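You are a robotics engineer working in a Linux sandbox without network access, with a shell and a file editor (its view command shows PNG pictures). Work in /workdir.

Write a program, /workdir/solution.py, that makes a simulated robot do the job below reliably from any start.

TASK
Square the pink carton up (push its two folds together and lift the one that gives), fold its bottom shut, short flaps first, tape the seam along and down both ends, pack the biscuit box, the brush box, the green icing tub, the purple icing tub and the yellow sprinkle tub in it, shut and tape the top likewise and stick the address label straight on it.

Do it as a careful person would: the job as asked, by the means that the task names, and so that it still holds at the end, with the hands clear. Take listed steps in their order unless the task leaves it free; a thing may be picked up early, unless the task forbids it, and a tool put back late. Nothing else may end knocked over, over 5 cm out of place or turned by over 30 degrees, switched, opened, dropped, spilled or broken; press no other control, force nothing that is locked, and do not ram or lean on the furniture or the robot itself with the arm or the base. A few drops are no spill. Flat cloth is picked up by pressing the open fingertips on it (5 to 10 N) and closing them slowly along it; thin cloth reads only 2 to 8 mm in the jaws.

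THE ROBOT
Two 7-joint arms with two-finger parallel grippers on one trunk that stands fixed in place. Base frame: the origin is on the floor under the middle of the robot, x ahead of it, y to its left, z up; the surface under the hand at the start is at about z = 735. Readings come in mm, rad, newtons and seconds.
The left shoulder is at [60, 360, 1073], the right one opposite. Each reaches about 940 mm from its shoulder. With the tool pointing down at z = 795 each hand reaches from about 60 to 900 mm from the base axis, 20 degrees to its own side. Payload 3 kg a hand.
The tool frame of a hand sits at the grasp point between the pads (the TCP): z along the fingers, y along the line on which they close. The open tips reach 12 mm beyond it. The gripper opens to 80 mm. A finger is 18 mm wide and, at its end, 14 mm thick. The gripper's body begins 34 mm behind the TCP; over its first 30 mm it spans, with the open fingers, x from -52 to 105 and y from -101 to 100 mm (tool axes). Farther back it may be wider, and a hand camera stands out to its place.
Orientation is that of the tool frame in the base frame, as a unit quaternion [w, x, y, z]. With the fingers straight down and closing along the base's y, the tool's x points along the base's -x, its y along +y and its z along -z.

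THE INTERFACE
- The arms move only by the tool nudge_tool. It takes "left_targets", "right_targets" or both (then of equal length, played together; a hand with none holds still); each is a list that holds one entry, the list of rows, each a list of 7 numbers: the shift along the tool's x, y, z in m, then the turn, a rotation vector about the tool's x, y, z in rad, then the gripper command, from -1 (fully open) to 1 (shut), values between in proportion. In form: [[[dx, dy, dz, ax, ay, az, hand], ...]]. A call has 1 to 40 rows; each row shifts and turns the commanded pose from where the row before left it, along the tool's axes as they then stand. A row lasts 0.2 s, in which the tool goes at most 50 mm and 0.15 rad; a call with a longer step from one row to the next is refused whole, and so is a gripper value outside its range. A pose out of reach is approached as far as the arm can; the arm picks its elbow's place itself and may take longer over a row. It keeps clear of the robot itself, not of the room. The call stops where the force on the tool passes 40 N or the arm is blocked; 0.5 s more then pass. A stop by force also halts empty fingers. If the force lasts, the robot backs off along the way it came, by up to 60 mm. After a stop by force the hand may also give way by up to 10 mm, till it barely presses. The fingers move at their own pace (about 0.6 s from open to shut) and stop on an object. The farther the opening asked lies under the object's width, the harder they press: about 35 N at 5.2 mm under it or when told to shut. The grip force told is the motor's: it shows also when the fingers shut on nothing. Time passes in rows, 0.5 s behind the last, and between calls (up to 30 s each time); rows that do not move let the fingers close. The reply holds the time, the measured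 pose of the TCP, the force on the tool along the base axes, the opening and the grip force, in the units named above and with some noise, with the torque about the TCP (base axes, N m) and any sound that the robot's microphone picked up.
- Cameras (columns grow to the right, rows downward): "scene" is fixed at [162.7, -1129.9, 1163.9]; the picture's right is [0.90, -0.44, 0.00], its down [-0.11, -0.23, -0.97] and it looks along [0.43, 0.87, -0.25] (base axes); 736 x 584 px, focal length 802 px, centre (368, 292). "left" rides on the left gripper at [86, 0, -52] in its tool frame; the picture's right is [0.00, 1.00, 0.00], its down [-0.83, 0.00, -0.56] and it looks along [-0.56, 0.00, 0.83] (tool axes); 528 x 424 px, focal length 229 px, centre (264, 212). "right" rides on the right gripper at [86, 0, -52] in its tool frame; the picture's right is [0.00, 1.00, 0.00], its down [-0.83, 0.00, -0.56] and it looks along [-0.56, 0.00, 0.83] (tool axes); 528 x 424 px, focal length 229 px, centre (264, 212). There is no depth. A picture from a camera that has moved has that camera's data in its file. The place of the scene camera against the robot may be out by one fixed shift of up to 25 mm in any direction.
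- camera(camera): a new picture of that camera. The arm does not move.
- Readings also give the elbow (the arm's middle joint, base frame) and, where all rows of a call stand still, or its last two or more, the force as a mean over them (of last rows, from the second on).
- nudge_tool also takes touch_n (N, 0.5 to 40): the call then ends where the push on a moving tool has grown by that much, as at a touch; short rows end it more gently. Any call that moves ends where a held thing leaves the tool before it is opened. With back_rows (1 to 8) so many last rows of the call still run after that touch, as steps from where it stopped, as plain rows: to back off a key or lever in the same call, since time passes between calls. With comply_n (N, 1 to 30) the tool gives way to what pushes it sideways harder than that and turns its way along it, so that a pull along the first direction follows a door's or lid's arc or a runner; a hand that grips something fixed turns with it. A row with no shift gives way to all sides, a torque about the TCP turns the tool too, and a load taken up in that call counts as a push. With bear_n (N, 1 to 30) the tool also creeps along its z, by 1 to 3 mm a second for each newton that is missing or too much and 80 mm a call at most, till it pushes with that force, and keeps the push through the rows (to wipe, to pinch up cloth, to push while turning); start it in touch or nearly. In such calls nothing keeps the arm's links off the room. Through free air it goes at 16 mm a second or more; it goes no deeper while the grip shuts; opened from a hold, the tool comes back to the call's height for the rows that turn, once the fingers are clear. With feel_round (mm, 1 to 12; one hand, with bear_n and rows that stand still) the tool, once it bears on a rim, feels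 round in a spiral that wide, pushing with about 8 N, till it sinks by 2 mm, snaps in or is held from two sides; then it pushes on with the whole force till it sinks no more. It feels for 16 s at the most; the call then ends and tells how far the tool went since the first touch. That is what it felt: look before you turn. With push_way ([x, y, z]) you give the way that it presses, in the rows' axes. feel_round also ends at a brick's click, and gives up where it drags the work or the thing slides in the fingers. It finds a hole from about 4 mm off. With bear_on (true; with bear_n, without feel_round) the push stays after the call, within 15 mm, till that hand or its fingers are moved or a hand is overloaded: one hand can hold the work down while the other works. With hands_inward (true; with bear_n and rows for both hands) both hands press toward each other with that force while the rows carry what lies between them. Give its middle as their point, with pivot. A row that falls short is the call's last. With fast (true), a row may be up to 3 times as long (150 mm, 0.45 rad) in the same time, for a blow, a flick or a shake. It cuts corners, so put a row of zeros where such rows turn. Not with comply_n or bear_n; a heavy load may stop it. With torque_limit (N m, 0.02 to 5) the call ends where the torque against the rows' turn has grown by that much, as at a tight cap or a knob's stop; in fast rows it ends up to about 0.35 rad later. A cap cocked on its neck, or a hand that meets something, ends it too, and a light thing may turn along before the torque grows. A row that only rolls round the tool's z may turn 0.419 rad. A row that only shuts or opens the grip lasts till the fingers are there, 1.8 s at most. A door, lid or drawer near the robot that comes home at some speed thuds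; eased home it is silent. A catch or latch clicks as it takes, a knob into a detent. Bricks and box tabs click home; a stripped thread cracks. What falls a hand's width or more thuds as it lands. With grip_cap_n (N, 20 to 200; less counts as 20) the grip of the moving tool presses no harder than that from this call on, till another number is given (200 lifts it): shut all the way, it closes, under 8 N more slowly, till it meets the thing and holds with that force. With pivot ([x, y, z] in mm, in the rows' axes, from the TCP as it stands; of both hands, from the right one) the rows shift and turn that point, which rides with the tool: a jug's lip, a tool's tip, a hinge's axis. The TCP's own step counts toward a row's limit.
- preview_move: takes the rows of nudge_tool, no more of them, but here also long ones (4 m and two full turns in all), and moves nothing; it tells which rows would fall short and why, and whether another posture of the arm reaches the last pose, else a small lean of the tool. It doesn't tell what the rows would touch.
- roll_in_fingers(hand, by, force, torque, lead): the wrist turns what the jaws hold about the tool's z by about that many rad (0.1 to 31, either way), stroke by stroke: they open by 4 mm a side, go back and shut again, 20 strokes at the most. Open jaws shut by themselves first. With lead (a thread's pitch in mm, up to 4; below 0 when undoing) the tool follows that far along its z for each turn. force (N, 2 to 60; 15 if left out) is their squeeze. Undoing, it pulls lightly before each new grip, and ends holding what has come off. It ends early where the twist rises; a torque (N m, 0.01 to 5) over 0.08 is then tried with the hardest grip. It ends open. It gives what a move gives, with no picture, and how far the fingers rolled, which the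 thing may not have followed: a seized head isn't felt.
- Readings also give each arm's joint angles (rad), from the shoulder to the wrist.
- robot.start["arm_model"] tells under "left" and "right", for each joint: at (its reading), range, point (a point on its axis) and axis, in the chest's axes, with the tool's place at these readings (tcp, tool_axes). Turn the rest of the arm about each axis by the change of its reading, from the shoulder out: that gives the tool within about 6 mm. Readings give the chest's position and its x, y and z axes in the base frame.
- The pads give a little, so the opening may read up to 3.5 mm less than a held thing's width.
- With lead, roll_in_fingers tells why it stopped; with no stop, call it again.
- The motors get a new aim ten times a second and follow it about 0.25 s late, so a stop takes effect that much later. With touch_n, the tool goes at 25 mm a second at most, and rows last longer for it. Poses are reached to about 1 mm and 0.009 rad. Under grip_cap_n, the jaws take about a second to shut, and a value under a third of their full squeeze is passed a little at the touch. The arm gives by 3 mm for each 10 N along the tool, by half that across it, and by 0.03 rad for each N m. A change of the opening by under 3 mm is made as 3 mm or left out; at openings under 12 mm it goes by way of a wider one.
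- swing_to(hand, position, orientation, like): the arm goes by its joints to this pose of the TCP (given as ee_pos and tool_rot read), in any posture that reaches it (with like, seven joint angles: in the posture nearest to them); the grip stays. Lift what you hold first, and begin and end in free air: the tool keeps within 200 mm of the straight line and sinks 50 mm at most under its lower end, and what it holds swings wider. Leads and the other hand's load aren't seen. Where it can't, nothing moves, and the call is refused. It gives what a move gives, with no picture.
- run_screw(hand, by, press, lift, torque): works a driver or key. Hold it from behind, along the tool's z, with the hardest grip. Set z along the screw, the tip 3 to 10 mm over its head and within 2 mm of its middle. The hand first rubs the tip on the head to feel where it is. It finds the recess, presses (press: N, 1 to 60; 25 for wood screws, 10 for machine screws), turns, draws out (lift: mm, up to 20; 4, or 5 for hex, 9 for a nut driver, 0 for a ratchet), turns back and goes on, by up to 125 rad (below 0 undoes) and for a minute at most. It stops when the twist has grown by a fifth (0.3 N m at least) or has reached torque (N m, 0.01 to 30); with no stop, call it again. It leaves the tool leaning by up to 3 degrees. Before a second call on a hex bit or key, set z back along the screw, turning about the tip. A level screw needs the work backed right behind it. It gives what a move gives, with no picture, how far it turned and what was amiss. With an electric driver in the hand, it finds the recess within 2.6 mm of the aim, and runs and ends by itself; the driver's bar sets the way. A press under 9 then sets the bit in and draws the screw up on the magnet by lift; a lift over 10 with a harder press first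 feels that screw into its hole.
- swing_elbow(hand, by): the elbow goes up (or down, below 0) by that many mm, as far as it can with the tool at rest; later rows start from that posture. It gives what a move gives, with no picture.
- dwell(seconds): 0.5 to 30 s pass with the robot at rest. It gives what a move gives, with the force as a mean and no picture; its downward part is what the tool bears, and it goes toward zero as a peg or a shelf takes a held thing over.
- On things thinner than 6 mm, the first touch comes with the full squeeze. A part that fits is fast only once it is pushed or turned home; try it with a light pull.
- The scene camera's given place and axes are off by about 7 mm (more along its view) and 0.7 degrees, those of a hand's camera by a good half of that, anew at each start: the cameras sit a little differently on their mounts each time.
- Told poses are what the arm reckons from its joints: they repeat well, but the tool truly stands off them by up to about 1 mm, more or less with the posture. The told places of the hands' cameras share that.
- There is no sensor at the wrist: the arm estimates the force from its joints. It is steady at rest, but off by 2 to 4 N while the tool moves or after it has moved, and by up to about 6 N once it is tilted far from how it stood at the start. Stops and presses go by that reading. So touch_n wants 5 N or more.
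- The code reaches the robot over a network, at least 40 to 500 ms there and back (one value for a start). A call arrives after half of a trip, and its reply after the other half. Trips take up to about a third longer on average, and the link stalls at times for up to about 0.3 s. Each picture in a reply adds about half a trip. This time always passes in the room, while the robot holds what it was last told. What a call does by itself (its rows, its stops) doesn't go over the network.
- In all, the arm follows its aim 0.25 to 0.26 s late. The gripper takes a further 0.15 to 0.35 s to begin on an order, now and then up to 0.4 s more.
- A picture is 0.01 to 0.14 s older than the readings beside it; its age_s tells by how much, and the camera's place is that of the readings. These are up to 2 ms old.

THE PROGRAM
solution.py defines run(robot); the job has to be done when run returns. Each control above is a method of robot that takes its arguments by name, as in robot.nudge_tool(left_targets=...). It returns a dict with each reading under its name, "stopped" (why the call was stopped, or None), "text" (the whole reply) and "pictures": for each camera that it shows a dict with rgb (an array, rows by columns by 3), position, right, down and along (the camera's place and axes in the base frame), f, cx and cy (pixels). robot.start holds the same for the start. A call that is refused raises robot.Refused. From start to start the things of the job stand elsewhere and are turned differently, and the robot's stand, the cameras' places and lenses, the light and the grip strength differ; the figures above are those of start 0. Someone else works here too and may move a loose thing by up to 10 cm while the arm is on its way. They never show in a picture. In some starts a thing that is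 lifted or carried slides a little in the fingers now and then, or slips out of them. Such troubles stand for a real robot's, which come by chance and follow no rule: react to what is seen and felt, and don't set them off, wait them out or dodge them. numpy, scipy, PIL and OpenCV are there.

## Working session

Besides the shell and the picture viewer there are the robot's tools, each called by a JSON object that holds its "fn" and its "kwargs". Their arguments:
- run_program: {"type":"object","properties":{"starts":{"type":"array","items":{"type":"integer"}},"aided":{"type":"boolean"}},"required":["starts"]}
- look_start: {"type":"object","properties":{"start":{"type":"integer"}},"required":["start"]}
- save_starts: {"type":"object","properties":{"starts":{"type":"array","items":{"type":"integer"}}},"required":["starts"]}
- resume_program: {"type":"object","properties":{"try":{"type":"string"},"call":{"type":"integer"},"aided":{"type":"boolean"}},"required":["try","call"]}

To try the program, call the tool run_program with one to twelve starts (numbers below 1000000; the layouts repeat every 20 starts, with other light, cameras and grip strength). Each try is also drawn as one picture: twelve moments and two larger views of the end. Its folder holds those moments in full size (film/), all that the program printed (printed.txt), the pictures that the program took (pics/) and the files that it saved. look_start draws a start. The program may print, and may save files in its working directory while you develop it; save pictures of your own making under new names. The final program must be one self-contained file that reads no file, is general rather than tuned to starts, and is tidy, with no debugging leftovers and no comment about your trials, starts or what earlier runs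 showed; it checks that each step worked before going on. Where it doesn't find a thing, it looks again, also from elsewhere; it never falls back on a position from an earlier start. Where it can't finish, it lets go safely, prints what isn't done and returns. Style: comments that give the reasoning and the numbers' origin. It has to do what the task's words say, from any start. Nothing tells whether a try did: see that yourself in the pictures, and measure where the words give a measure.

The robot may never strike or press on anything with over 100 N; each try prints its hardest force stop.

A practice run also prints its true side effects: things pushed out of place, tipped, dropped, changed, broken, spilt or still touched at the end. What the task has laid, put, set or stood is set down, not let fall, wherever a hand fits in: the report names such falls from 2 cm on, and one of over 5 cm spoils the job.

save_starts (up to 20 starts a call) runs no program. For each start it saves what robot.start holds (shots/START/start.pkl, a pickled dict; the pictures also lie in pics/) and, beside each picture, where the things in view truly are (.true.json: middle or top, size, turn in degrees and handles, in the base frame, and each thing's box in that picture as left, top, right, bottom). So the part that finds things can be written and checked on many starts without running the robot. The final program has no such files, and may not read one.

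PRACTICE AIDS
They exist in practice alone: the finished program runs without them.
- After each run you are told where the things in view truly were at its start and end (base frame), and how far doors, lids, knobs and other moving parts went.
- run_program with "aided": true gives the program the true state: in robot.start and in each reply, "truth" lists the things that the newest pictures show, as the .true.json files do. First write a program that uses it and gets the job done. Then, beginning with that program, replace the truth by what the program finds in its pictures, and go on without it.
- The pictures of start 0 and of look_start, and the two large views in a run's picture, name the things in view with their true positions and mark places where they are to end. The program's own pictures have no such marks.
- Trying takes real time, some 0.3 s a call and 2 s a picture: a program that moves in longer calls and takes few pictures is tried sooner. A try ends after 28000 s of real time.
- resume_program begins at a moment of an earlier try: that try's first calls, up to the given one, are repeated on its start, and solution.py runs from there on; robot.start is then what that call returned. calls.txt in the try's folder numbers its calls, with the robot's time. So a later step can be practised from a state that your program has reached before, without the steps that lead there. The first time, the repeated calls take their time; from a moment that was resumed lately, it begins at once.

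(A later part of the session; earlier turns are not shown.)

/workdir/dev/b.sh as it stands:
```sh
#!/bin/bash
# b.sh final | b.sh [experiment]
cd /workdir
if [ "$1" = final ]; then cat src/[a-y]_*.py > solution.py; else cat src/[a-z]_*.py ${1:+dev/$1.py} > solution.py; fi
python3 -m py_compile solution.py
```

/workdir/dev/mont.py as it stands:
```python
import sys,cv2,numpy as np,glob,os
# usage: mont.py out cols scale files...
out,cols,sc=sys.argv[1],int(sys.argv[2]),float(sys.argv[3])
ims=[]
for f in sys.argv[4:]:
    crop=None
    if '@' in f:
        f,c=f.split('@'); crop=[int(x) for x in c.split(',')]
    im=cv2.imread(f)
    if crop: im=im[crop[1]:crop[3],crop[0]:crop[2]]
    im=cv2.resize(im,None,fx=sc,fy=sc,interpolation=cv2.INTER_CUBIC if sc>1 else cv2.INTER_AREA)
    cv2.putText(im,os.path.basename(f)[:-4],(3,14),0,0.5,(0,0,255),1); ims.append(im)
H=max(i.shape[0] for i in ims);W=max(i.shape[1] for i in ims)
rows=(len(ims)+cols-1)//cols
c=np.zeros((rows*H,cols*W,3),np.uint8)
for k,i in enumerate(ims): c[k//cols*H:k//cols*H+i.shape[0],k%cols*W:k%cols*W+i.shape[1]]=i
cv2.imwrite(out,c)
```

```bash
cd /workdir; cat src/a_base.py src/b_arm.py
```

```text
"""Makes up the pink carton, packs it, tapes it and labels it.

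Things are found by fitting their known shapes to the edges of their colours in the three cameras. The arms
swing to each piece of work in postures that a model of them finds fit for the whole of it, and then follow
poses in the base frame. Each step of STEPS (at the end) checks its result by sight, sound or grip; after a
Trouble the hands withdraw, the work top is looked over anew, and the step does what is still missing.
"""
import re
from collections import Counter, namedtuple
from contextlib import suppress
from functools import partial
from itertools import product

import cv2
import numpy as np
from scipy.spatial.transform import Rotation

X, Y, Z = np.eye(3)
DOWN = np.diag([-1.0, 1.0, -1.0])      # tool axes with the fingers straight down
HANDS = ('left', 'right')
CAMERAS = ('scene', *HANDS)


class Trouble(Exception):
    """A step has not gone as meant; whoever catches this looks again before going on."""


class Refusal(Trouble):
    """The robot has refused a call, and nothing has moved."""


# ---------------------------------------------------------------- geometry
# Lengths are mm and angles degrees. A pose is (position, matrix of axes); a way is a list of poses.

def vec(*v):
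    return np.array(v, float)


def unit(v):
    return np.asarray(v, float) / np.linalg.norm(v)


def sind(a):
    return np.sin(np.radians(a))


def cosd(a):
    return np.cos(np.radians(a))


def wrap(angle, period=360):
    return (angle + period / 2) % period - period / 2


def rot(axis, angle):
    return Rotation.from_rotvec(unit(axis) * np.radians(angle)).as_matrix()


def frame(z, x):
    """Axes with this z, and with their x as near to the given one as can be."""
    z = unit(z)
    x = unit(x - z * np.dot(x, z))
    return np.column_stack([x, np.cross(z, x), z])


def shifted(pose, by):
    return pose[0] + by, pose[1]


def slid(pose, slide):
    """The pose for a hand whose load has slid between the pads: along the tool's x and z, and about its y."""
    return pose[0] + pose[1] @ vec(slide[0], 0, slide[1]), pose[1] @ rot(Y, slide[2])


def steps_between(a, b, step, turn):
    """How many steps of at most `step` mm and `turn` rad lead from one pose to the other."""
    angle = Rotation.from_matrix(a[1].T @ b[1]).magnitude()
    return int(max(1, np.ceil(max(np.linalg.norm(b[0] - a[0]) / step, angle / turn) - 1e-6)))


def between(a, b, n):
    spin = Rotation.from_matrix(a[1].T @ b[1]).as_rotvec()
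    return [(a[0] + (b[0] - a[0]) * k, a[1] @ Rotation.from_rotvec(spin * k).as_matrix())
            for k in np.arange(1, n + 1) / n]


def filled(ways, step, turn):
    """The hands' ways (of equal length) with poses put in between, still in step with each other."""
    out = {hand: [way[0]] for hand, way in ways.items()}
    for k in range(1, len(next(iter(ways.values())))):
        n = max(steps_between(way[k - 1], way[k], step, turn) for way in ways.values())
        for hand, way in ways.items():
            out[hand] += between(way[k - 1], way[k], n)
    return out


def part(ways, start, stop=None):
    return {hand: way[start:stop] for hand, way in ways.items()}


def joined(stages):
    return {hand: [pose for ways in stages.values() for pose in ways[hand]] for hand in HANDS}


def paired(moments):
    """A list of (left pose, right pose) as the two hands' ways."""
    return {hand: [m[i] for m in moments] for i, hand in enumerate(HANDS)}


# ---------------------------------------------------------------- the arms

class Arm:
    """One arm's kinematics from robot.start['arm_model'], for many postures at once."""

    LINK_RADII = vec(65, 70, 60, 58, 36, 50, 55)       # upper arm, elbow, then along the forearm
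    # Balls (x, y, z, radius; tool axes) that wrap the wrist, the gripper's body, its camera and the fingers.
    HAND = np.array([[0, 0, -240, 46], [0, 0, -207, 52], [0, 0, -160, 46], [0, 0, -115, 44]]
                    + [[0, y, -110, 28] for y in (-62, 62)] + [[0, y, -66, 33] for y in (-72, -36, 0, 36, 72)]
                    + [[86, 0, -52, 20], [55, 0, -78, 12], [-36, 0, -66, 18]] + [[0, y, -5, 18] for y in (-45, 45)], float)
    WRIST, GRIPPER, FINGERS, LOAD = 7, 11, 21, 23      # where each part begins among the balls of the whole arm
    STRETCHED = vec(-9, -9, -9, 0.65, -9, -9, -9)      # with less bend in the elbow, under 3 mm of reach are left

    def __init__(self, model, chest, side):
        self.side = side
        self.zero, self.limits = np.array(model['at']), np.array(model['range'])
        self.points, self.axes = np.array(model['point']) + chest, np.array([unit(a) for a in model['axis']])
        self.tcp, self.tool = np.array(model['tcp']) + chest, np.array(model['tool_axes']).T
        self.cross = np.array([np.cross(np.eye(3), a) for a in self.axes])
        self.load = np.zeros((0, 4))                   # balls round what the hand holds

    def forward(self, q):
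        d = (q - self.zero)[:, :, None, None]
        turns = np.eye(3) + np.sin(d) * self.cross + (1 - np.cos(d)) * (self.cross @ self.cross)
        R, t = np.tile(np.eye(3), (len(q), 1, 1)), np.zeros((len(q), 3))
        points, axes = np.empty((len(q), 7, 3)), np.empty((len(q), 7, 3))
        for i in range(7):
            points[:, i], axes[:, i] = R @ self.points[i] + t, R @ self.axes[i]
            R = R @ turns[:, i]
            t = points[:, i] - R @ self.points[i]
        return R @ self.tcp + t, R @ self.tool, points, axes

    def inverse(self, pose, q, rounds=3):
        """Damped least-motion steps toward the pose, as the robot takes them; also the error left."""
        for k in range(rounds + 1):
            p, R, points, axes = self.forward(q)
            e = np.hstack([(pose[0] - p) / 300, Rotation.from_matrix(pose[1] @ R.transpose(0, 2, 1)).as_rotvec()])
            error = np.abs(e).max(1)
            if k == rounds or error.max() < 2e-3:
                return q, error
            J = np.concatenate([np.cross(axes, p[:, None] - points) / 300, axes], 2)
            dq = (J @ np.linalg.solve(J.transpose(0, 2, 1) @ J + 1e-3 * np.eye(6), e[..., None]))[..., 0]
            q = np.clip(q + dq * np.minimum(1, 0.4 / (np.abs(dq).max(1, keepdims=True) + 1e-9)), *self.limits.T)

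    def postures(self, pose, now):
        """Distinct postures that reach the pose, from seeds near the present one and spread widely."""
        rng = np.random.default_rng(0)
        q = rng.uniform([-1.0, -0.6, -1.0, 1.2, -2.3, -0.3, -3.4], [1.4, 1.0, 1.0, 2.8, 2.3, 2.8, 1.9], (90, 7))
        q[0], q[1:20] = now, now + rng.normal(0, 0.3, (19, 7))
        q, error = self.inverse(pose, np.clip(q, *self.limits.T), 40)
        kept = []
        for one in q[error < 3e-3]:
            if all(np.abs(one - other).max() > 0.12 for other in kept):
                kept.append(one)
        return np.array(kept).reshape(-1, 7)

    def follow(self, q, way):
        track = []
        for pose in way:
            q, error = self.inverse(pose, q)
            track.append((q, error))
        return map(np.array, zip(*track))

    def balls(self, q):
        """Balls (x, y, z, radius) round the links, the hand and the load."""
        p, R, points, axes = self.forward(q.reshape(-1, 7))
        elbow, wrist, beam = points[:, 3], points[:, 4], -self.side * 80 * axes[:, 5]
        forearm = 384 * np.sign(np.sum(axes[:, 4] * (wrist - elbow), 1, keepdims=True)) * axes[:, 4]
        links = np.stack([(points[:, 1] + 2 * points[:, 2]) / 3, elbow, wrist - 0.8 * forearm, wrist - 0.55 * forearm,
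                          wrist - 0.28 * forearm + beam, wrist + beam, wrist], 1)
        carried = np.vstack([self.HAND, self.load])
        middles = np.concatenate([links, p[:, None] + carried[:, :3] @ R.transpose(0, 2, 1)], 1)
        radii = np.broadcast_to(np.r_[self.LINK_RADII, carried[:, 3]][:, None], (*middles.shape[:2], 1))
        return np.concatenate([middles, radii], 2).reshape(*q.shape[:-1], -1, 4)


def gap_between(a, b, grippers=False):
    """Least gap between two arms' balls. Grippers and loads, placed on purpose, may be left out against each other."""
    a, b = a[..., :, None, :], b[..., None, :, :]
    gaps = np.linalg.norm(a[..., :3] - b[..., :3], axis=-1) - a[..., 3] - b[..., 3]
    if not grippers:
        gaps[..., Arm.GRIPPER:, Arm.GRIPPER:] = np.inf
    return gaps.min((-1, -2))


def gap_to_blocks(balls, blocks):
    """Least gap to blocks that stand on the work top: (x, y, yaw, half length, half width, top, corner radius)."""
    x, y, z, r = np.moveaxis(balls, -1, 0)
    gaps = np.full(x.shape, 500.0)
    for bx, by, yaw, length, width, top, corner in blocks:
        along, across = (x - bx) * cosd(yaw) + (y - by) * sind(yaw), (y - by) * cosd(yaw) - (x - bx) * sind(yaw)
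        along, across = np.abs(along) - length + corner, np.abs(across) - width + corner
        aside = np.hypot(np.maximum(along, 0), np.maximum(across, 0)) + np.minimum(np.maximum(along, across), 0) - corner
        inside = np.minimum(np.maximum(aside, z - top), 0)
        gaps = np.minimum(gaps, np.hypot(np.maximum(aside, 0), np.maximum(z - top, 0)) + inside)
    return (gaps - r).min(-1)


def hand_balls(way, opening):
    """Small balls over fingers, body, camera, back plate and wrist, at each pose of the way."""
    shape = np.array([[0, side * (opening / 2 + y), z, 9] for side in (1, -1) for y, z in ((6, 4), (9, -10), (14, -25))]
                     + [[x, y, z, r] for wide, z, r in ((14, -40, 6), (22, -70, 10), (18, -95, 10)) for x in (wide, -wide)
                        for y in np.linspace(r - 101, 101 - r, 11)]
                     + [[92, 0, -61, 21], [55, 0, -78, 10]] + [[-48, y, z, 5] for y in (14, -14) for z in (-55, -84)]
                     + Arm.HAND[Arm.HAND[:, 2] < -100].tolist())
    return np.vstack([np.c_[p + shape[:, :3] @ R.T, shape[:, 3]] for p, R in way])


def gap_to_room(balls, blocks):
    """Least gap to the wall on the left, to the trunk and, for the links, to what stands on the work top."""
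    x, y, z, r = np.moveaxis(balls, -1, 0)
    links = (np.minimum(510 - y, z - TABLE) - r)[..., :Arm.WRIST]      # they stray from the plan by up to 25 mm
    return np.min([(np.minimum(535 - y, np.hypot(x + 20, y) - 115) - r).min(-1), links.min(-1),
                   gap_to_blocks(balls[..., :Arm.WRIST, :], blocks)], 0)


def plan(arms, now, ways, blocks, stay=(), alone=False):
    """Postures to begin the ways in, best first, as (score, {hand: joint angles}).

    The robot keeps its posture along rows, so the start has to suit the whole way. The score is the
    least of: room to the joints' limits in rad, gaps in 100 mm, and a penalty for poses out of reach.
    Hands in `stay` keep the posture they have; with `alone` the other arm will be out of the way.
    """
    ways, found = filled(ways, 40, 0.15), {}
    for hand, arm in arms.items():
        if hand not in ways:
            found[hand] = now[hand][None], np.ones(1), np.zeros(1), arm.balls(now[hand][None])[None]
            continue
        q = now[hand][None] if hand in stay else arm.postures(ways[hand][0], now[hand])
        if not len(q):
            return []
        track, error = arm.follow(q, ways[hand])
        balls = arm.balls(track)
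        room = np.minimum(track - np.maximum(arm.limits[:, 0], Arm.STRETCHED), arm.limits[:, 1] - track).min((0, 2))
        score = np.min([room - 10 * np.maximum(error.max(0) - 0.01, 0), gap_to_room(balls, blocks).min(0) / 100,
                        (balls[:, :, 1, 2].min(0) - 1050) / 300], 0)
        # With the first and third axes in line, the robot shares the turn between them up to 0.65 rad otherwise than asked.
        in_line = np.abs(q[:, 1]) < 0.1
        score = np.where(np.abs(q[:, None] - q).max(2) <= 0.65 * np.outer(in_line, in_line), score, np.inf).min(1)
        # A short swing that does not dip on its way from rest, a smooth track and an upright elbow are liked.
        heights = arm.forward(np.linspace(arm.zero, q, 6).reshape(-1, 7))[0][:, 2].reshape(6, -1)
        cost = (0.02 * np.linalg.norm(q - now[hand], axis=1) + np.maximum(heights[::5].min(0) - heights.min(0) - 30, 0) / 300
                + 0.1 * np.abs(np.diff(track, axis=0, append=track[-1:])).max((0, 2))
                + 0.03 * np.abs(track[:, :, [0, 2]]).mean((0, 2)))
        best = np.argsort(cost - np.minimum(score, 0.35))[:12]
        found[hand] = q[best], score[best], cost[best], balls[::2, best]
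    (ql, sl, cl, bl), (qr, sr, cr, br) = found['left'], found['right']
    apart = 1 if alone else gap_between(bl[:, :, None], br[:, None]).min(0) / 100
    scores = np.array(np.broadcast_arrays(sl[:, None], sr, apart))
    score = scores.min(0)
    merit = np.minimum(score, 0.3) + 0.5 * np.minimum(scores, 0.35).sum(0) - cl[:, None] - cr
    order = zip(*np.unravel_index(np.argsort(-merit, axis=None), merit.shape))
    return [(score[i, j], {'left': ql[i], 'right': qr[j]}) for i, j in order]


Hold = namedtuple('Hold', 'name place grip')       # a thing, where it stood, and the hand's pose that took it there
HOME = {'left': (vec(480, 300, 1140), DOWN), 'right': (vec(480, -300, 1140), DOWN)}     # with a view of the work
PARK = {'left': (vec(580, 420, 1200), DOWN), 'right': (vec(580, -420, 1200), DOWN)}     # out of the other's way


def other(hand):
    return HANDS[hand == 'left']


class Bot:
    """The robot, moved by poses in the base frame, and what it knows of the work."""

    def __init__(self, robot):
        self.robot, self.reading, self.heard = robot, dict(robot.start), Counter()
        chest = np.array(robot.start['chest position'])
        self.arms = {hand: Arm(robot.start['arm_model'][hand], chest, side) for hand, side in zip(HANDS, (1, -1))}
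        self.aim = {hand: self.pose(hand) for hand in HANDS}
        self.opening = {hand: 80 for hand in HANDS}
        self.mounts, self.casts, self.lessons = {camera: np.zeros(6) for camera in CAMERAS}, {}, 0
        self.tube = self.box = self.edge = None        # the carton lying or standing; the work top's near edge
        self.places, self.blocks = {}, {}              # what stands about, by name: (x, y, yaw) and the room it takes
        self.held, self.packed = {}, []                # a Hold by hand; what has gone into or onto the carton
        self.gun_place = None                          # where the tape gun is to be put back, while it is away

    def get(self, hand, what):
        return np.array(self.reading[f'{hand}_{what}'], float)

    def pose(self, hand):
        w, x, y, z = self.get(hand, 'tool_rot')
        return self.get(hand, 'ee_pos'), Rotation.from_quat([x, y, z, w]).as_matrix()

    def balls(self, hand):
        return self.arms[hand].balls(self.get(hand, 'joint angles'))

    def call(self, control, **arguments):
        try:
            reply = getattr(self.robot, control)(**arguments)
        except self.robot.Refused as refusal:
            raise Refusal(f'{control} refused: {refusal}')
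        self.reading.update(reply)
        for sounds in re.findall(r'heard: (.*)', reply['text']):
            self.heard.update(sounds.split(', '))
        if slip := re.search(r'(left|right) hand\): the held thing left', reply['stopped'] or ''):
            self.aim = {hand: self.pose(hand) for hand in HANDS}
            raise Trouble(f'the {self.unload(slip[1])} has slipped out of the hand')
        return reply

    def go(self, ways, step=40, turn=0.13, still=0, jaws=None, **options):
        """Follows the ways by rows of at most `step` mm and `turn` rad, then rests for `still` rows.

        Returns True where a touch that was asked for ended the move; any other stop is a Trouble.
        """
        ways = filled({hand: [self.aim[hand], *way] for hand, way in ways.items()}, step, turn)
        rows = {}
        for hand, way in ways.items():
            way += way[-1:] * still
            if jaws is not None:
                self.opening[hand] = jaws
            rows[hand] = [[*map(float, R.T @ (q - p) / 1000), *map(float, Rotation.from_matrix(R.T @ Q).as_rotvec()),
                           float(1 - self.opening[hand] / 40)] for (p, R), (q, Q) in zip(way, way[1:])]
        for i in range(0, len(rows[hand]), 40):
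            reply = self.call('nudge_tool', **{f'{hand}_targets': [rows[hand][i:i + 40]] for hand in ways}, **options)
            if reply['stopped'] or 'out of reach' in reply['text']:
                self.aim.update({hand: self.pose(hand) for hand in ways})
                if reply['stopped'] and 'touch_n' in options:
                    return True
                raise Trouble(reply['stopped'] or 'a pose was out of reach')
        self.aim.update({hand: way[-1] for hand, way in ways.items()})
        return False

    def move(self, hand, *way, **how):
        return self.go({hand: way}, **how)

    def shift(self, hand, by, **how):
        return self.move(hand, shifted(self.aim[hand], by), **how)

    def jaws(self, hand, opening, still=4, **options):
        self.move(hand, self.aim[hand], jaws=opening, still=still, **options)

    def take(self, hand, name, width, balls):
        """Shuts the jaws on a thing; lets go again unless they read about its width. `balls` wrap it, in tool axes."""
        opening = self.opening[hand]
        self.jaws(hand, 0)
        if not -5 < self.get(hand, 'grip_width') - width < 3:          # the pads give by up to 3.5 mm
            self.jaws(hand, opening)
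            raise Trouble(f'the {name} is not between the fingers')
        self.held[hand], self.arms[hand].load = Hold(name, self.places[name], self.aim[hand]), balls
        del self.blocks[name]

    def check_hold(self, hand):
        if self.get(hand, 'grip_width') < 8:
            raise Trouble(f'the {self.unload(hand)} has slipped out of the hand')

    def unload(self, hand):
        """Notes that the hand is empty, and tells what it held."""
        self.arms[hand].load = np.zeros((0, 4))
        return self.held.pop(hand).name if hand in self.held else 'load'

    def let_go(self, hand, opening):
        self.jaws(hand, opening)
        self.unload(hand)

    def drag(self, hand, start, end):
        """Slides a flat thing under the two fingertips, which press on it with some 10 N."""
        self.move(hand, shifted(start, 20 * Z))
        if not self.move(hand, shifted(start, -6 * Z), step=4, touch_n=7):
            raise Trouble('the fingertips meet nothing')
        down = (self.aim[hand][0][2] - start[0][2] - 3.5) * Z
        self.move(hand, shifted(start, down), shifted(end, down), step=5, turn=0.03, still=2)
        self.move(hand, shifted(end, 200 * Z))

    def dwell(self, seconds):
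        self.call('dwell', seconds=seconds)

    def clutter(self, *but):
        return [block for name, blocks in self.blocks.items() if name not in ('carton', *but) for block in blocks]

    def options(self, ways, **how):
        return plan(self.arms, {hand: self.get(hand, 'joint angles') for hand in HANDS}, ways, self.clutter(), **how)

    def score(self, ways, **how):
        options = self.options(ways, **how)
        return options[0][0] if options else -9

    def ready(self, ways, jaws=None, stay=(), alone=False):
        """Swings to the first poses of the ways, in postures that suit the whole of them."""
        firsts = {hand: way[0] for hand, way in ways.items() if hand not in stay}
        for _ in range(3):
            options = self.options(ways, stay=stay, alone=alone)
            if not options:
                raise Trouble('no posture reaches the place')
            if jaws is not None and any(self.opening[hand] != jaws for hand in firsts):
                self.go({hand: [self.aim[hand]] for hand in firsts}, jaws=jaws)
            self.travel(firsts, options)
            # The robot may land in another posture than was asked for; a further, short swing mends that.
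            wanted, got = options[0][0], self.score(ways, stay=HANDS, alone=alone)
            if got > min(wanted, 0.15) - 0.05:
                return
        if got < min(wanted, 0) - 0.1:
            raise Trouble('the arms do not get into postures that suit')

    def travel(self, poses, options):
        """Swings the hands to these poses, in the best of the postures that have a clear route, else any route."""
        refused = {hand: [] for hand in poses}
        options = options[:1] * 2 + options[:40]           # the best posture is worth more than one route
        good = [(-10, posture) for score, posture in options[:10] if score > min(options[0][0], 0.12) - 0.02]
        for least, posture in good + [(-np.inf, posture) for _, posture in options]:
            waiting = [hand for hand, pose in poses.items() if steps_between(self.aim[hand], pose, 2, 0.02) > 1
                       or np.abs(posture[hand] - self.get(hand, 'joint angles')).max() > 0.05]
            while waiting:
                routes = [(*self.route(hand, poses[hand], posture[hand], refused[hand]), hand) for hand in waiting]
                gap, route, hand = max(routes, key=lambda r: r[0])
                if gap < least or not all(r[1] for r in routes):
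                    break
                if not all(self.leg(hand, *leg, gap, refused[hand]) for leg in route):
                    break
                waiting.remove(hand)
            else:
                return
        raise Trouble('the arms find no way to their places')

    def route(self, hand, pose, posture, refused):
        """The least gap on the best route there, and its swings as (pose, posture); none of them has been refused yet.

        A swing goes evenly by the joints. Where that is not clear, it is made higher up or by way of the rest pose.
        """
        arm, now = self.arms[hand], self.get(hand, 'joint angles')
        neighbour, blocks = self.balls(other(hand)), self.clutter() + self.blocks.get('carton', [])

        def leg(pose, near):
            return pose, arm.inverse(pose, near[None], 20)[0][0]

        def gap(route):
            stops = [now] + [q for _, q in route]
            gaps = [25]
            for a, b in zip(stops, stops[1:]):
                track = np.linspace(a, b, 16)[1:-1]
                balls, heights = arm.balls(track), arm.forward(np.vstack([a, b, track]))[0][:, 2]
                gaps += [gap_to_blocks(balls, blocks).min(), gap_between(balls, neighbour, True).min(),
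                         gap_to_room(balls, blocks).min() + 15, heights[2:].min() - heights[:2].min() + 60]
            return min(gaps)

        def untried(route):
            stops = [now] + [q for _, q in route]
            return all(np.abs(np.r_[a, b] - ends).max() > 0.1 for a, b in zip(stops, stops[1:]) for ends in refused)

        goal, rest = (pose, posture), leg(HOME[hand], arm.zero)
        up = leg(shifted(self.aim[hand], np.clip(1260 - self.aim[hand][0][2], 0, 110) * Z), now)
        over = leg(shifted(pose, 110 * Z), posture)
        routes = [[rest, goal], [up, rest, goal]]
        if all(np.abs(posture - ends[7:]).max() > 0.5 for ends in refused):
            routes += [[goal], [up, goal]]
        routes += [[*route[:-1], over, goal] for route in routes]
        if np.abs(rest[1] - now).max() < 0.1:
            routes = [[leg for leg in route if leg is not rest] for route in routes]
        return max(((gap(route), route) for route in routes if untried(route)), key=lambda r: r[0] - 2 * len(r[1]),
                   default=(0, []))

    def leg(self, hand, pose, posture, gap, refused):
        """One leg of a route. The robot does not always find a distant posture: a clear leg is then made in short swings."""
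        now = self.get(hand, 'joint angles')
        stops = np.linspace(now, posture, int(np.abs(posture - now).max() / 0.3) + 2)[1:]
        poses = [*zip(*self.arms[hand].forward(stops)[:2])][:-1] + [pose]
        if self.swing(hand, pose, posture) or gap > 10 and all(self.swing(hand, *stop) for stop in zip(poses, stops)):
            return True
        refused.append(np.r_[now, posture])
        return False

    def swing(self, hand, pose, posture):
        x, y, z, w = map(float, Rotation.from_matrix(pose[1]).as_quat())
        try:
            reply = self.call('swing_to', hand=hand, position=pose[0].tolist(), orientation=[w, x, y, z],
                              like=posture.tolist())
        except Refusal:
            return False
        self.aim[hand] = self.pose(hand)
        if reply['stopped']:
            raise Trouble(reply['stopped'])
        return True

    def withdraw(self):
        """Lifts the hands straight up out of whatever they are in: empty ones first, and of those the higher one."""
        self.aim = {hand: self.pose(hand) for hand in HANDS}
        clear = max([TABLE + 200] + [block[5] + 70 for block in self.blocks.get('carton', [])])
        for _ in range(2):
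            for hand in sorted(HANDS, key=lambda hand: (hand in self.held, -self.aim[hand][0][2])):
                with suppress(Trouble):                    # as high as it goes; the swing from there checks its way
                    self.lift(hand, clear + 130 * (hand in self.held))
            self.part_arms()

    def lift(self, hand, height):
        """Straight up toward this height, as far as the other arm leaves room."""
        arm, rises = self.arms[hand], np.arange(0, max(height - self.aim[hand][0][2], 0) + 10, 15)
        track, _ = arm.follow(self.get(hand, 'joint angles')[None], [shifted(self.aim[hand], rise * Z) for rise in rises])
        gaps = gap_between(arm.balls(track[:, 0]), self.balls(other(hand)), True)
        if rise := rises[np.logical_and.accumulate(gaps > min(gaps[0] - 2, 10))][-1]:
            self.shift(hand, rise * Z, step=15)

    def part_arms(self):
        """Where the arms are too close for a swing, steps one hand at a time the way that frees them most."""
        def gaps(hand, by):
            arm, blocks = self.arms[hand], self.clutter() + self.blocks.get('carton', [])
            q, error = arm.inverse(shifted(self.aim[hand], by), self.get(hand, 'joint angles')[None], 10)
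            balls = arm.balls(q[0])
            room = min(gap_to_blocks(balls, blocks), gap_to_room(balls, blocks), 20) - 1e3 * error[0]
            return gap_between(balls, self.balls(other(hand)), True), room

        def merit(hand, by):
            (apart, room), (_, before) = gaps(hand, by), gaps(hand, 0 * by)
            return apart + 2 * min(room - before, 0)

        steps = [(hand, 30 * unit(by)) for hand in HANDS for by in (X, -X, Y, -Y, Z, X + Z, Z - X, Y + Z, Z - Y)]
        for _ in range(8):
            if gaps('left', 0 * Z)[0] < 35:
                with suppress(Trouble):
                    self.shift(*max(steps, key=lambda step: merit(*step)), step=10)

    def rest(self, places, *hands):
        """Swings the hands to their places of rest, HOME or PARK."""
        away = [hand for hand in hands or HANDS if steps_between(self.aim[hand], places[hand], 5, 0.1) > 1]
        if away:
            self.ready({hand: [places[hand]] for hand in away})

    def home(self, *hands):
        self.rest(HOME, *hands)

    def park(self, *hands):
        self.rest(PARK, *hands)
```

```bash
cd /workdir; cat src/z_dev.py; cat src/d_eyes.py; ls runs/085_start311/pics | grep png | tr '\n' ' ' | cut -c1-900
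```

```text
# ---- development only
import json, time, traceback
np.set_printoptions(precision=1, suppress=True, linewidth=200)
_LOG = open('log.txt', 'w'); _LOOKS = open('looks.jsonl', 'w')
def debug(*a):
    _LOG.write(' '.join(str(x) for x in a) + '\n'); _LOG.flush()
_print = print
def print(*a): _print(*a, f'[#{_B.n} t={_B.reading["t"]:.0f}]'); debug('PRINT', *a)
def _wrap(owner, name):
    def deco(new):
        old = owner[name] if isinstance(owner, dict) else getattr(owner, name)
        f = lambda *a, **k: new(old, *a, **k)
        owner.__setitem__(name, f) if isinstance(owner, dict) else setattr(owner, name, f)
    return deco
G = globals()
@_wrap(Bot, '__init__')
def _(old, self, robot):
    global _B
    old(self, robot); self.truth = {}; self.n = 0; self.step = ''; _B = self
@_wrap(Bot, 'call')
def _(old, b, control, **kw):
    try: rep = old(b, control, **kw)
    except Trouble as e:
        debug('   >>', str(e)[:200]); raise
    b.n += 1
    for t in rep.get('truth') or []: b.truth[t['name']] = t
    if control != 'camera':
        hs = [h for h in HANDS if h + '_targets' in kw or kw.get('hand') == h]
        where = '<'.join(f.name for f in traceback.extract_stack()[::-1] if f.name not in ('_', '<lambda>', 'call', 'go', 'move', 'shift', 'run', 'carry_out', '<genexpr>', 'swing', 'leg'))
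        debug(f"#{b.n} {b.reading['t']:.0f}s", '<'.join(where.split('<')[:2]), *(f"{h[0].upper()}{b.get(h,'ee_pos').round().astype(int)} F{b.get(h,'contact_force').round().astype(int)} w{b.get(h,'grip_width')}" for h in hs))
    for l in rep['text'].split('\n'):
        if not any(l.startswith(k) for k in ('t:', 'left_', 'right_', 'chest', 'left joints', 'right joints', 'taken', 'hardest press', 'stops so far')): debug('   >>', l[:300])
    return rep
@_wrap(Bot, 'route')
def _(old, b, hand, *a):
    gap, route = old(b, hand, *a)
    if gap < 12: debug('   route', hand, len(route), round(gap))
    return gap, route
@_wrap(Bot, 'ready')
def _(old, b, ways, jaws=None, **k):
    s = b.score(ways, **k)
    if s < 0.12: debug('   ready score', round(s, 2))
    return old(b, ways, jaws, **k)
@_wrap(G, 'look')
def _(old, b, *cams, **k):
    b.truth = {}; V = old(b, *cams, **k)
    _LOOKS.write(json.dumps({'n': b.n, 'kind': traceback.extract_stack()[-3].name, 'step': b.step, 'cams': cams or CAMERAS, 'truth': b.truth, 'mounts': b.mounts,
                             'reading': {k: v for k, v in b.reading.items() if k.startswith(('left_', 'right_')) or k == 't'}}, default=lambda a: np.asarray(a).tolist()) + '\n'); _LOOKS.flush()
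    return V
_FITS = []
@_wrap(G, 'fit')
def _(old, *a, **k):
    r = old(*a, **k); _FITS.append(f'{r[1]:.2f}/{r[2]}'); return r
def _fits():
    s = ' '.join(_FITS); _FITS.clear(); return s
def true_carton(T, standing):
    th = ([T[n]['now'] for n in T if n.endswith(('left wall', 'right wall'))] + [180 - T[n]['now'] for n in T if n.endswith('back wall')] + [np.nan])[0]
    if 'pink carton' not in T: return None
    c = T['pink carton']; a = vec(cosd(c['yaw']), sind(c['yaw']), 0)
    if not standing: return vec(*(vec(*c['centre']) - 105 * a)[:2], c['yaw'], th)
    up = c['centre'][2] < 845; t0 = 90 if np.isnan(th) else th; n = np.cross(Z, a) * (-1 if up else 1)
    C = vec(*c['centre']) + n * (1.5 + 75 * sind(t0)) + a * 75 * cosd(t0); box = Box(C[0], C[1], c['yaw'], up, 0, [np.nan] * 4)
    for name, t in T.items():
        if name.endswith('top flap' if up else 'bottom flap'):
            d = vec(*t['pivot']) - box.rim
            box.flaps[('left' if d @ box.s > 0 else 'right') if abs(d @ box.s) > 50 else ('far' if d @ box.f > 0 else 'near')] = t['now']
    box.skew = (90 - th) * np.sign((a @ box.s) * (n @ box.f)); return box.numbers()
@_wrap(G, 'find_carton')
def _(old, b, views):
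    ok = old(b, views); t = true_carton(b.truth, bool(b.box)); x = (b.box or b.tube).numbers() if ok else None
    e = None if t is None or x is None else x - t
    debug(f'   #{b.n} carton', x if x is None else x.round(), _fits(), *([] if e is None else ['err', e[:4], 'true', t[4:].round(), 'BAD' * bool(np.abs(e[:2]).max() > 3 and b.lessons)])); return ok
@_wrap(G, 'find')
def _(old, b, name, views):
    ok = old(b, name, views); t = b.truth.get({'tape gun': 'red tape gun', 'label': 'address label'}.get(name, name)); e = []
    if ok and t:
        e = b.places[name] - vec(*t.get('handles', [t['centre']])[0][:2], t['yaw'] + 90 * (name == 'label')); e[2] = wrap(e[2], 180) * (not name.endswith('tub')); e = ['err', e, 'BAD' * bool(np.abs(e).max() > (3 if len(views) < 3 else 5))]
    debug(f'   #{b.n} find', name, b.places[name].round() if ok else None, _fits(), *e); return ok
@_wrap(G, 'gun_slide')
def _(old, b):
    hand = 'right'; s = old(b); name, place, grip = b.held[hand]; t = b.truth.get({'tape gun': 'red tape gun'}.get(name, name)); p, R = b.pose(hand); e = []
    if t: e = ['true', grip[1].T @ (vec(*place[:2], TABLE + (GOODS[name][2] / 2 if name in GOODS else 29)) - grip[0]) - R.T @ (vec(*t.get('handles', [t['centre']])[0]) - p)]
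    debug(f'   #{b.n} held', name, s, _fits(), *e); return s
@_wrap(G, 'lies_inside')
def _(old, b, name, views):
    ok = old(b, name, views); t = b.truth.get(name); box = b.box
    debug(f'   #{b.n} inside', name, ok, *([vec((vec(*t['centre']) - box.rim) @ box.s, (vec(*t['centre']) - box.rim) @ box.f, t['centre'][2]).round(), 'tilt', t['tilt']] if t else [])); return ok
for _n in ('taped', 'label_on_top', 'work_place'):
    @_wrap(G, _n)
    def _(old, b, *a, _n=_n):
        r = old(b, *a); debug(f'   #{b.n}', _n, r.numbers()[:2] if isinstance(r, Box) else r, _fits())
        if _n == 'label_on_top' and r is not None: d = vec(*r[:2], 0) - b.box.foot(-TABLE); print('label at', vec(d @ b.box.s, d @ b.box.f, r[2] - b.box.yaw))
        return r
@_wrap(G, 'learn_mounts')
def _(old, b, views):
    try: old(b, views)
    finally: debug('   mounts', b.mounts, _fits())
@_wrap(G, 'carry_out')
def _(old, b, words, step):
    b.step = words; debug('=====', words, b.n, b.reading['t'], 'cpu', round(time.process_time()))
    try: return old(b, words, step)
    except Exception:
        debug(traceback.format_exc()); raise


# ---------------------------------------------------------------- finding things

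# How far the cameras may sit off their told places (mm, degrees), as the maker gives it.
MOUNT_DOUBT = {'scene': vec(12, 12, 12, 0.7, 0.7, 0.7), **dict.fromkeys(HANDS, vec(3, 3, 3, 0.35, 0.35, 0.35))}
FINGER_BALLS = ((6, 5, 11), (8, -5, 12), (13, -15, 13), (20, -25, 14), (26, -33, 14))      # outward, z, radius


def look(b, *cameras, loads=True):
    """New views; the arms are blanked out in them, and with `loads` what the hands hold."""
    views = []
    for camera in cameras or CAMERAS:
        picture, balls = b.call('camera', camera=camera)['pictures'][camera], []
        for hand in HANDS:
            (p, R), half = b.pose(hand), b.get(hand, 'grip_width') / 2
            balls += [[*(p + R @ vec(0, side * (half + y), z)), r] for side in (1, -1) for y, z, r in FINGER_BALLS]
            whole = b.balls(hand)
            balls += [*whole[:Arm.FINGERS]] * (hand != camera) + [*whole[Arm.LOAD:]] * loads
        views.append(View(camera, picture, b.mounts[camera], np.array(balls), b.casts.get(camera)))
        b.casts[camera] = views[-1].cast
    return views


def best_fit(views, shape, guesses, doubt, least):
    """The numbers that explain most of the outline, from the guesses in turn; None if under `least` of it is met."""
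    best, most = None, 0
    for guess in guesses:
        numbers, share, count = fit(views, shape, guess, doubt, 20)
        if share > least and count > 15 and share ** 2 * count > most:
            best, most = numbers, share ** 2 * count
            if share > 0.75:
                break
    return best


def find_carton(b, views):
    """Fits the carton, lying or standing, beginning with how it is thought to be. Returns False if it is not seen."""
    if b.box:
        shape, guess = box_shape(b.box.upright), b.box.numbers()
        free = guess[4:] < 85                          # shut flaps do not show in the outline
        doubt, spans = np.r_[30, 30, 10, 1.5, np.where(free, 15, 0.1)], np.r_[75, 75, 15, 0, 60 * free]
    else:
        shape, guess = tube_shape, b.tube and b.tube.numbers()
        doubt, spans = vec(30, 30, 10, 20), vec(75, 75, 15, 45)

    def guesses():
        if guess is not None:
            yield guess
            yield grope(views, shape, guess, spans * (np.arange(len(spans)) < 3))
            yield grope(views, shape, guess, spans)
        if not b.box:
            for x, y, yaw in search(views, 'pink', TABLE + 6, LENGTH + WIDTH, WALL + 2 * FLAP, np.arange(-180, 0, 5), 1):
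                yield vec(x - 180 * cosd(yaw), y - 180 * sind(yaw), yaw, 2)

    # Before the cameras' mounts are known, the views disagree by several pixels.
    numbers = best_fit(views, shape, guesses(), doubt, 0.5 if b.lessons else 0.25)
    if numbers is None:
        return False
    if 0 < b.lessons < 7 and len(views) == 3 and (b.box or numbers[3] > 80):
        # The opened carton has depth, so the first looks at it tell more of the mounts than the flat one did.
        numbers = fit(views, shape, numbers, doubt, 7, {camera: 0.3 * MOUNT_DOUBT[camera] for camera in CAMERAS})[0]
        b.lessons += 1
    if b.box:
        b.box = Box(*numbers[:3], b.box.upright, numbers[3], numbers[4:])
    else:
        b.tube = Tube(*numbers[:3], max(numbers[3], 2))
    b.blocks['carton'] = (b.box or b.tube).blocks()
    return True


def see_carton(b, *cameras):
    """The carton as it is now. Where it is not as it was thought to be, it may still be moving: then look once more."""
    for _ in range(4):
        before = (b.box or b.tube).numbers()
        if not find_carton(b, look(b, *cameras)):
            raise Trouble('the carton is not seen')
        if np.hypot(*((b.box or b.tube).numbers() - before)[:2]) < 10:
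            break
    return b.box or b.tube


def sought(name):
    """A loose thing's shape, then the colour, height, length and width of the patch by which it is first found."""
    if name == 'tape gun':
        return gun_shape, 'red', TABLE + 43, 128, 24
    if name == 'label':
        return label_shape(FEEDER_TOP), 'white', FEEDER_TOP, LABEL_LENGTH, LABEL_WIDTH
    length, width, height, colour = GOODS[name]
    return goods_shape(name), colour, TABLE + height, length, width


def note(b, name, place):
    def block(ahead, aside, *size):
        return *(place[:2] + rot(Z, place[2])[:2, :2] @ vec(ahead, aside)), place[2], *size

    b.places[name] = place
    if name == 'tape gun':                             # handle, roll and head
        b.blocks[name] = [block(10, 0, 70, 14, TABLE + 45, 5), block(133, 27, 53, 53, TABLE + 58, 53),
                          block(215, -15, 33, 30, TABLE + 58, 10)]
    elif name == 'label':                              # with its feeder
        b.blocks[name] = [block(14, 0, 71, 60, FEEDER_TOP, 0)]
    else:
        length, width, height, _ = GOODS[name]
        b.blocks[name] = [block(0, 0, length / 2, width / 2, TABLE + height, width / 2 * (length == width))]


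def find(b, name, views):
    """Fits a loose thing, where it was or else wherever its colour shows. The label points away from the robot."""
    shape, colour, height, length, width = sought(name)

    def scaled(numbers, eye):
        # From near by, a few millimetres of doubt in the camera's height make some percent of the size.
        return {colour: [solid + (solid - vec(*numbers[:2], 0)) * vec(1, 1, 0) * numbers[3] / 100 for solid in solids]
                for colour, solids in shape(numbers[:3], eye).items()}

    def guesses(views):
        if name in b.places:
            yield np.r_[b.places[name], 0]
        for place in search(views, colour, height, length, width, np.arange(-90, 90, 8) if length > width else [0]):
            yield np.r_[place, 0]
            if name == 'tape gun':                     # once dropped, it may point any way
                yield np.r_[place + vec(0, 0, 180), 0]

    # Pale patches abound, so they have to fit better. What other things hide from most views has to fit well in one.
    attempts = [(views, 0.62 if colour in ('cream', 'white') else 0.45)] + [([view], 0.8) for view in views[:0:-1]]
    for some, least in attempts:
        if (numbers := best_fit(some, scaled, guesses(some), vec(30, 30, 20, 1.5), least)) is not None:
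            note(b, name, numbers[:3])
            return True
    return False


def close_in(b, hand, name, way_for):
    """Comes down by all but the last pose of the thing's way, looking from each. Returns the way as it is then."""
    for stage in range(len(way_for(b.places[name])) - 1):
        for _ in range(3):
            before = b.places[name]
            b.move(hand, way_for(before)[stage], step=30)
            if not find(b, name, look(b, hand)):
                raise Trouble(f'the {name} is not seen')
            off = np.hypot(*(b.places[name] - before)[:2])
            if off > 20:
                raise Trouble(f'the {name} has been moved')
            if off < 6:
                break
    return way_for(b.places[name])


def viewpoints(b):
    """Both hands' poses for looking the work over; the first two are turned so that errors of the mounts show."""
    x, y = b.blocks['carton'][0][:2] if 'carton' in b.blocks else (HOME['left'][0][0], 0)
    lift = 0 if b.lessons == 0 else 70
    for ahead, aside, z, turn in ((-20, 190, 1040, 70), (90, 190, 1010, -35), (130, 250, 1100, 0), (-60, 380, 1100, 30)):
        yield {hand: [(vec(np.clip(x + ahead, 430, 730), np.clip(y + side * aside, -430, 400), z + lift),
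                       rot(Z, -side * turn) @ DOWN)] for hand, side in zip(HANDS, (1, -1))}


def learn_mounts(b, views):
    """Finds how the cameras really sit, from the one flat carton that all the views have to agree on."""
    numbers, share, _ = fit(views, tube_shape, b.tube.numbers() * vec(1, 1, 1, 0) + vec(0, 0, 0, 2), vec(30, 30, 10, 0.01),
                            20, MOUNT_DOUBT)
    if share < 0.72:
        b.mounts = {camera: np.zeros(6) for camera in CAMERAS}
        raise Trouble('the pictures of the carton do not agree')
    b.tube, b.lessons = Tube(*numbers), 1
    b.edge = (b.tube.fold + 180 * b.tube.u)[0] - 150       # the work top reaches at least as near as the flat carton


def survey(b):
    """Finds the carton and all that stands about it, from as many places as that takes."""
    b.home()
    views = look(b)
    missing = ['carton', *(name for name in (*GOODS, 'tape gun', 'label') if name not in b.packed)]
    if find_carton(b, views):
        missing.remove('carton')
    for k, ways in enumerate([*viewpoints(b), None]):
        if b.lessons or k >= 2:
            if 'carton' in missing and find_carton(b, views):
                missing.remove('carton')
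            if not b.lessons and 'carton' not in missing:
                learn_mounts(b, views)
            missing = [name for name in missing if name == 'carton' or not find(b, name, views)]
        if not missing or not ways:
            break
        b.ready(ways)
        views += look(b, *HANDS)
    # A thing that is only hidden now is looked at anyway before it is taken.
    if unseen := [name for name in missing if name not in b.places]:
        raise Trouble('not found: ' + ', '.join(unseen))
000_left.png 000_right.png 000_scene.png 003_scene.png 004_left.png 005_right.png 009_left.png 010_right.png 014_left.png 015_right.png 025_scene.png 026_left.png 027_right.png 028_scene.png 029_left.png 030_right.png 039_scene.png 040_left.png 041_right.png 042_scene.png 043_left.png 044_right.png 053_scene.png 054_left.png 055_right.png 061_scene.png 062_left.png 063_right.png 065_scene.png 066_left.png 067_right.png 079_scene.png 080_left.png 081_right.png 085_scene.png 086_left.png 087_right.png 095_scene.png 096_left.png 097_right.png 103_scene.png 104_left.png 105_right.png 107_scene.png 108_left.png 109_right.png 121_scene.png 122_left.png 123_right.png 126_scene.png 127_left.png 128_right.png 136_scene.png 137_left.png 138_right.png 143_scene.png 144_left.png 145_right.png 147_scene.png 148_left.png 149_right.png 160_scene.png 161_left.png 162_right.png 165_scene.png 166_left.png
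```

```bash
cd /workdir; cat > dev/esq.py <<'E'

STEPS = STEPS[:2]
TRIES = 2
E
dev/b.sh esq; python3 dev/mont.py /tmp/m.png 3 0.8 runs/085_start311/pics/{061_scene,062_left,063_right,065_scene,066_left,067_right}.png
```

```text
(no output)
```

{"fn": "run_program", "kwargs": {"starts": [311], "aided": true}}

```text
start 311: the program ran to its end; ended at 190 s after 122 calls; force stops 0; side effects: none; picture: runs/086_start311/film.png
truly, at the start (base frame, mm): pink carton middle [644.0, 20.0, 737.0], turned -98.0 degrees; biscuit box middle [847.0, 70.0, 752.0], turned -22.0 degrees; pink carton inside top [600.0, 26.0, 813.0], turned -98.0 degrees; brush box middle [799.0, -85.0, 745.0], turned -105.0 degrees; green icing tub middle [801.0, -210.0, 753.0], turned -62.0 degrees; purple icing tub middle [530.0, 242.0, 753.0], turned 12.0 degrees; yellow sprinkle tub middle [503.0, 333.0, 753.0], turned 116.0 degrees; address label middle [695.0, 291.0, 810.0], turned -97.0 degrees; pink carton back bottom flap middle [534.0, -116.0, 746.0], turned to 0.0 degrees (shut 90.0, open 0.0); pink carton right bottom flap middle [534.0, -146.0, 739.0], turned to -0.0 degrees (shut 90.0, open 0.0); pink carton back wall middle [622.0, -129.0, 746.0], turned to 178.0 degrees (shut 90.0, open 0.0); pink carton right wall middle [618.0, -159.0, 739.0], turned to 2.0 degrees (shut 90.0, open 0.0); label feeder middle [721.0, 287.0, 772.0], turned -97.0 degrees; pink carton right top flap middle [702.0, -171.0, 739.0], turned to -0.0 degrees (shut 90.0, open 0.0); pink carton back top flap middle [710.0, -142.0, 746.0], turned to 0.0 degrees (shut 90.0, open 0.0); pink carton front bottom flap middle [556.0, 33.0, 737.0], turned to 0.0 degrees (shut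 90.0, open 0.0)
truly, at the end (base frame, mm): pink carton middle [608.0, -116.0, 737.0], turned -91.0 degrees; biscuit box middle [847.0, 70.0, 752.0], turned -22.0 degrees; pink carton inside top [563.0, -116.0, 813.0], turned -91.0 degrees; brush box middle [799.0, -85.0, 745.0], turned -105.0 degrees; green icing tub middle [801.0, -210.0, 753.0], turned -62.0 degrees; purple icing tub middle [530.0, 242.0, 753.0], turned 12.0 degrees; yellow sprinkle tub middle [503.0, 333.0, 753.0], turned 116.0 degrees; address label middle [695.0, 291.0, 810.0], turned -97.0 degrees; pink carton back bottom flap middle [517.0, -265.0, 746.0], turned to 0.0 degrees (shut 90.0, open 0.0); pink carton right bottom flap middle [521.0, -295.0, 739.0], turned to -0.0 degrees (shut 90.0, open 0.0); pink carton back wall middle [606.0, -266.0, 746.0], turned to 178.0 degrees (shut 90.0, open 0.0); pink carton right wall middle [606.0, -296.0, 739.0], turned to 2.0 degrees (shut 90.0, open 0.0); red tape gun middle [638.0, -429.0, 764.0], turned -4.0 degrees; label feeder middle [721.0, 287.0, 772.0], turned -97.0 degrees; pink carton front bottom flap middle [519.0, -115.0, 737.0], turned to 0.0 degrees (shut 90.0, open 0.0)
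truly, parts that move: pink carton back bottom flap turns from 90 (shut) to 0 (open) degrees: 0 at the start, 0 to 0 on the way, 0 at the end; pink carton right bottom flap turns from 90 (shut) to 0 (open) degrees: -0 at the start, -0 to -0 on the way, -0 at the end; pink carton back wall turns from 90 (shut) to 0 (open) degrees: 178 at the start, 178 to 178 on the way, 178 at the end; pink carton right wall turns from 90 (shut) to 0 (open) degrees: 2 at the start, 2 to 2 on the way, 2 at the end; pink carton right top flap turns from 90 (shut) to 0 (open) degrees: -0 at the start, -0 to -0 on the way, -0 at the end; pink carton back top flap turns from 90 (shut) to 0 (open) degrees: 0 at the start, 0 to 0 on the way, 0 at the end; pink carton front bottom flap turns from 90 (shut) to 0 (open) degrees: 0 at the start, 0 to 0 on the way, 0 at the end; pink carton left bottom flap turns from 90 (shut) to 0 (open) degrees: 0 at the start, 0 to 0 on the way, 0 at the end
While squaring the carton up: the carton does not stay square. [#69 t=107]
While squaring the carton up: the carton does not stay square. [#120 t=185]
Not done: squaring the carton up. [#120 t=185]
```

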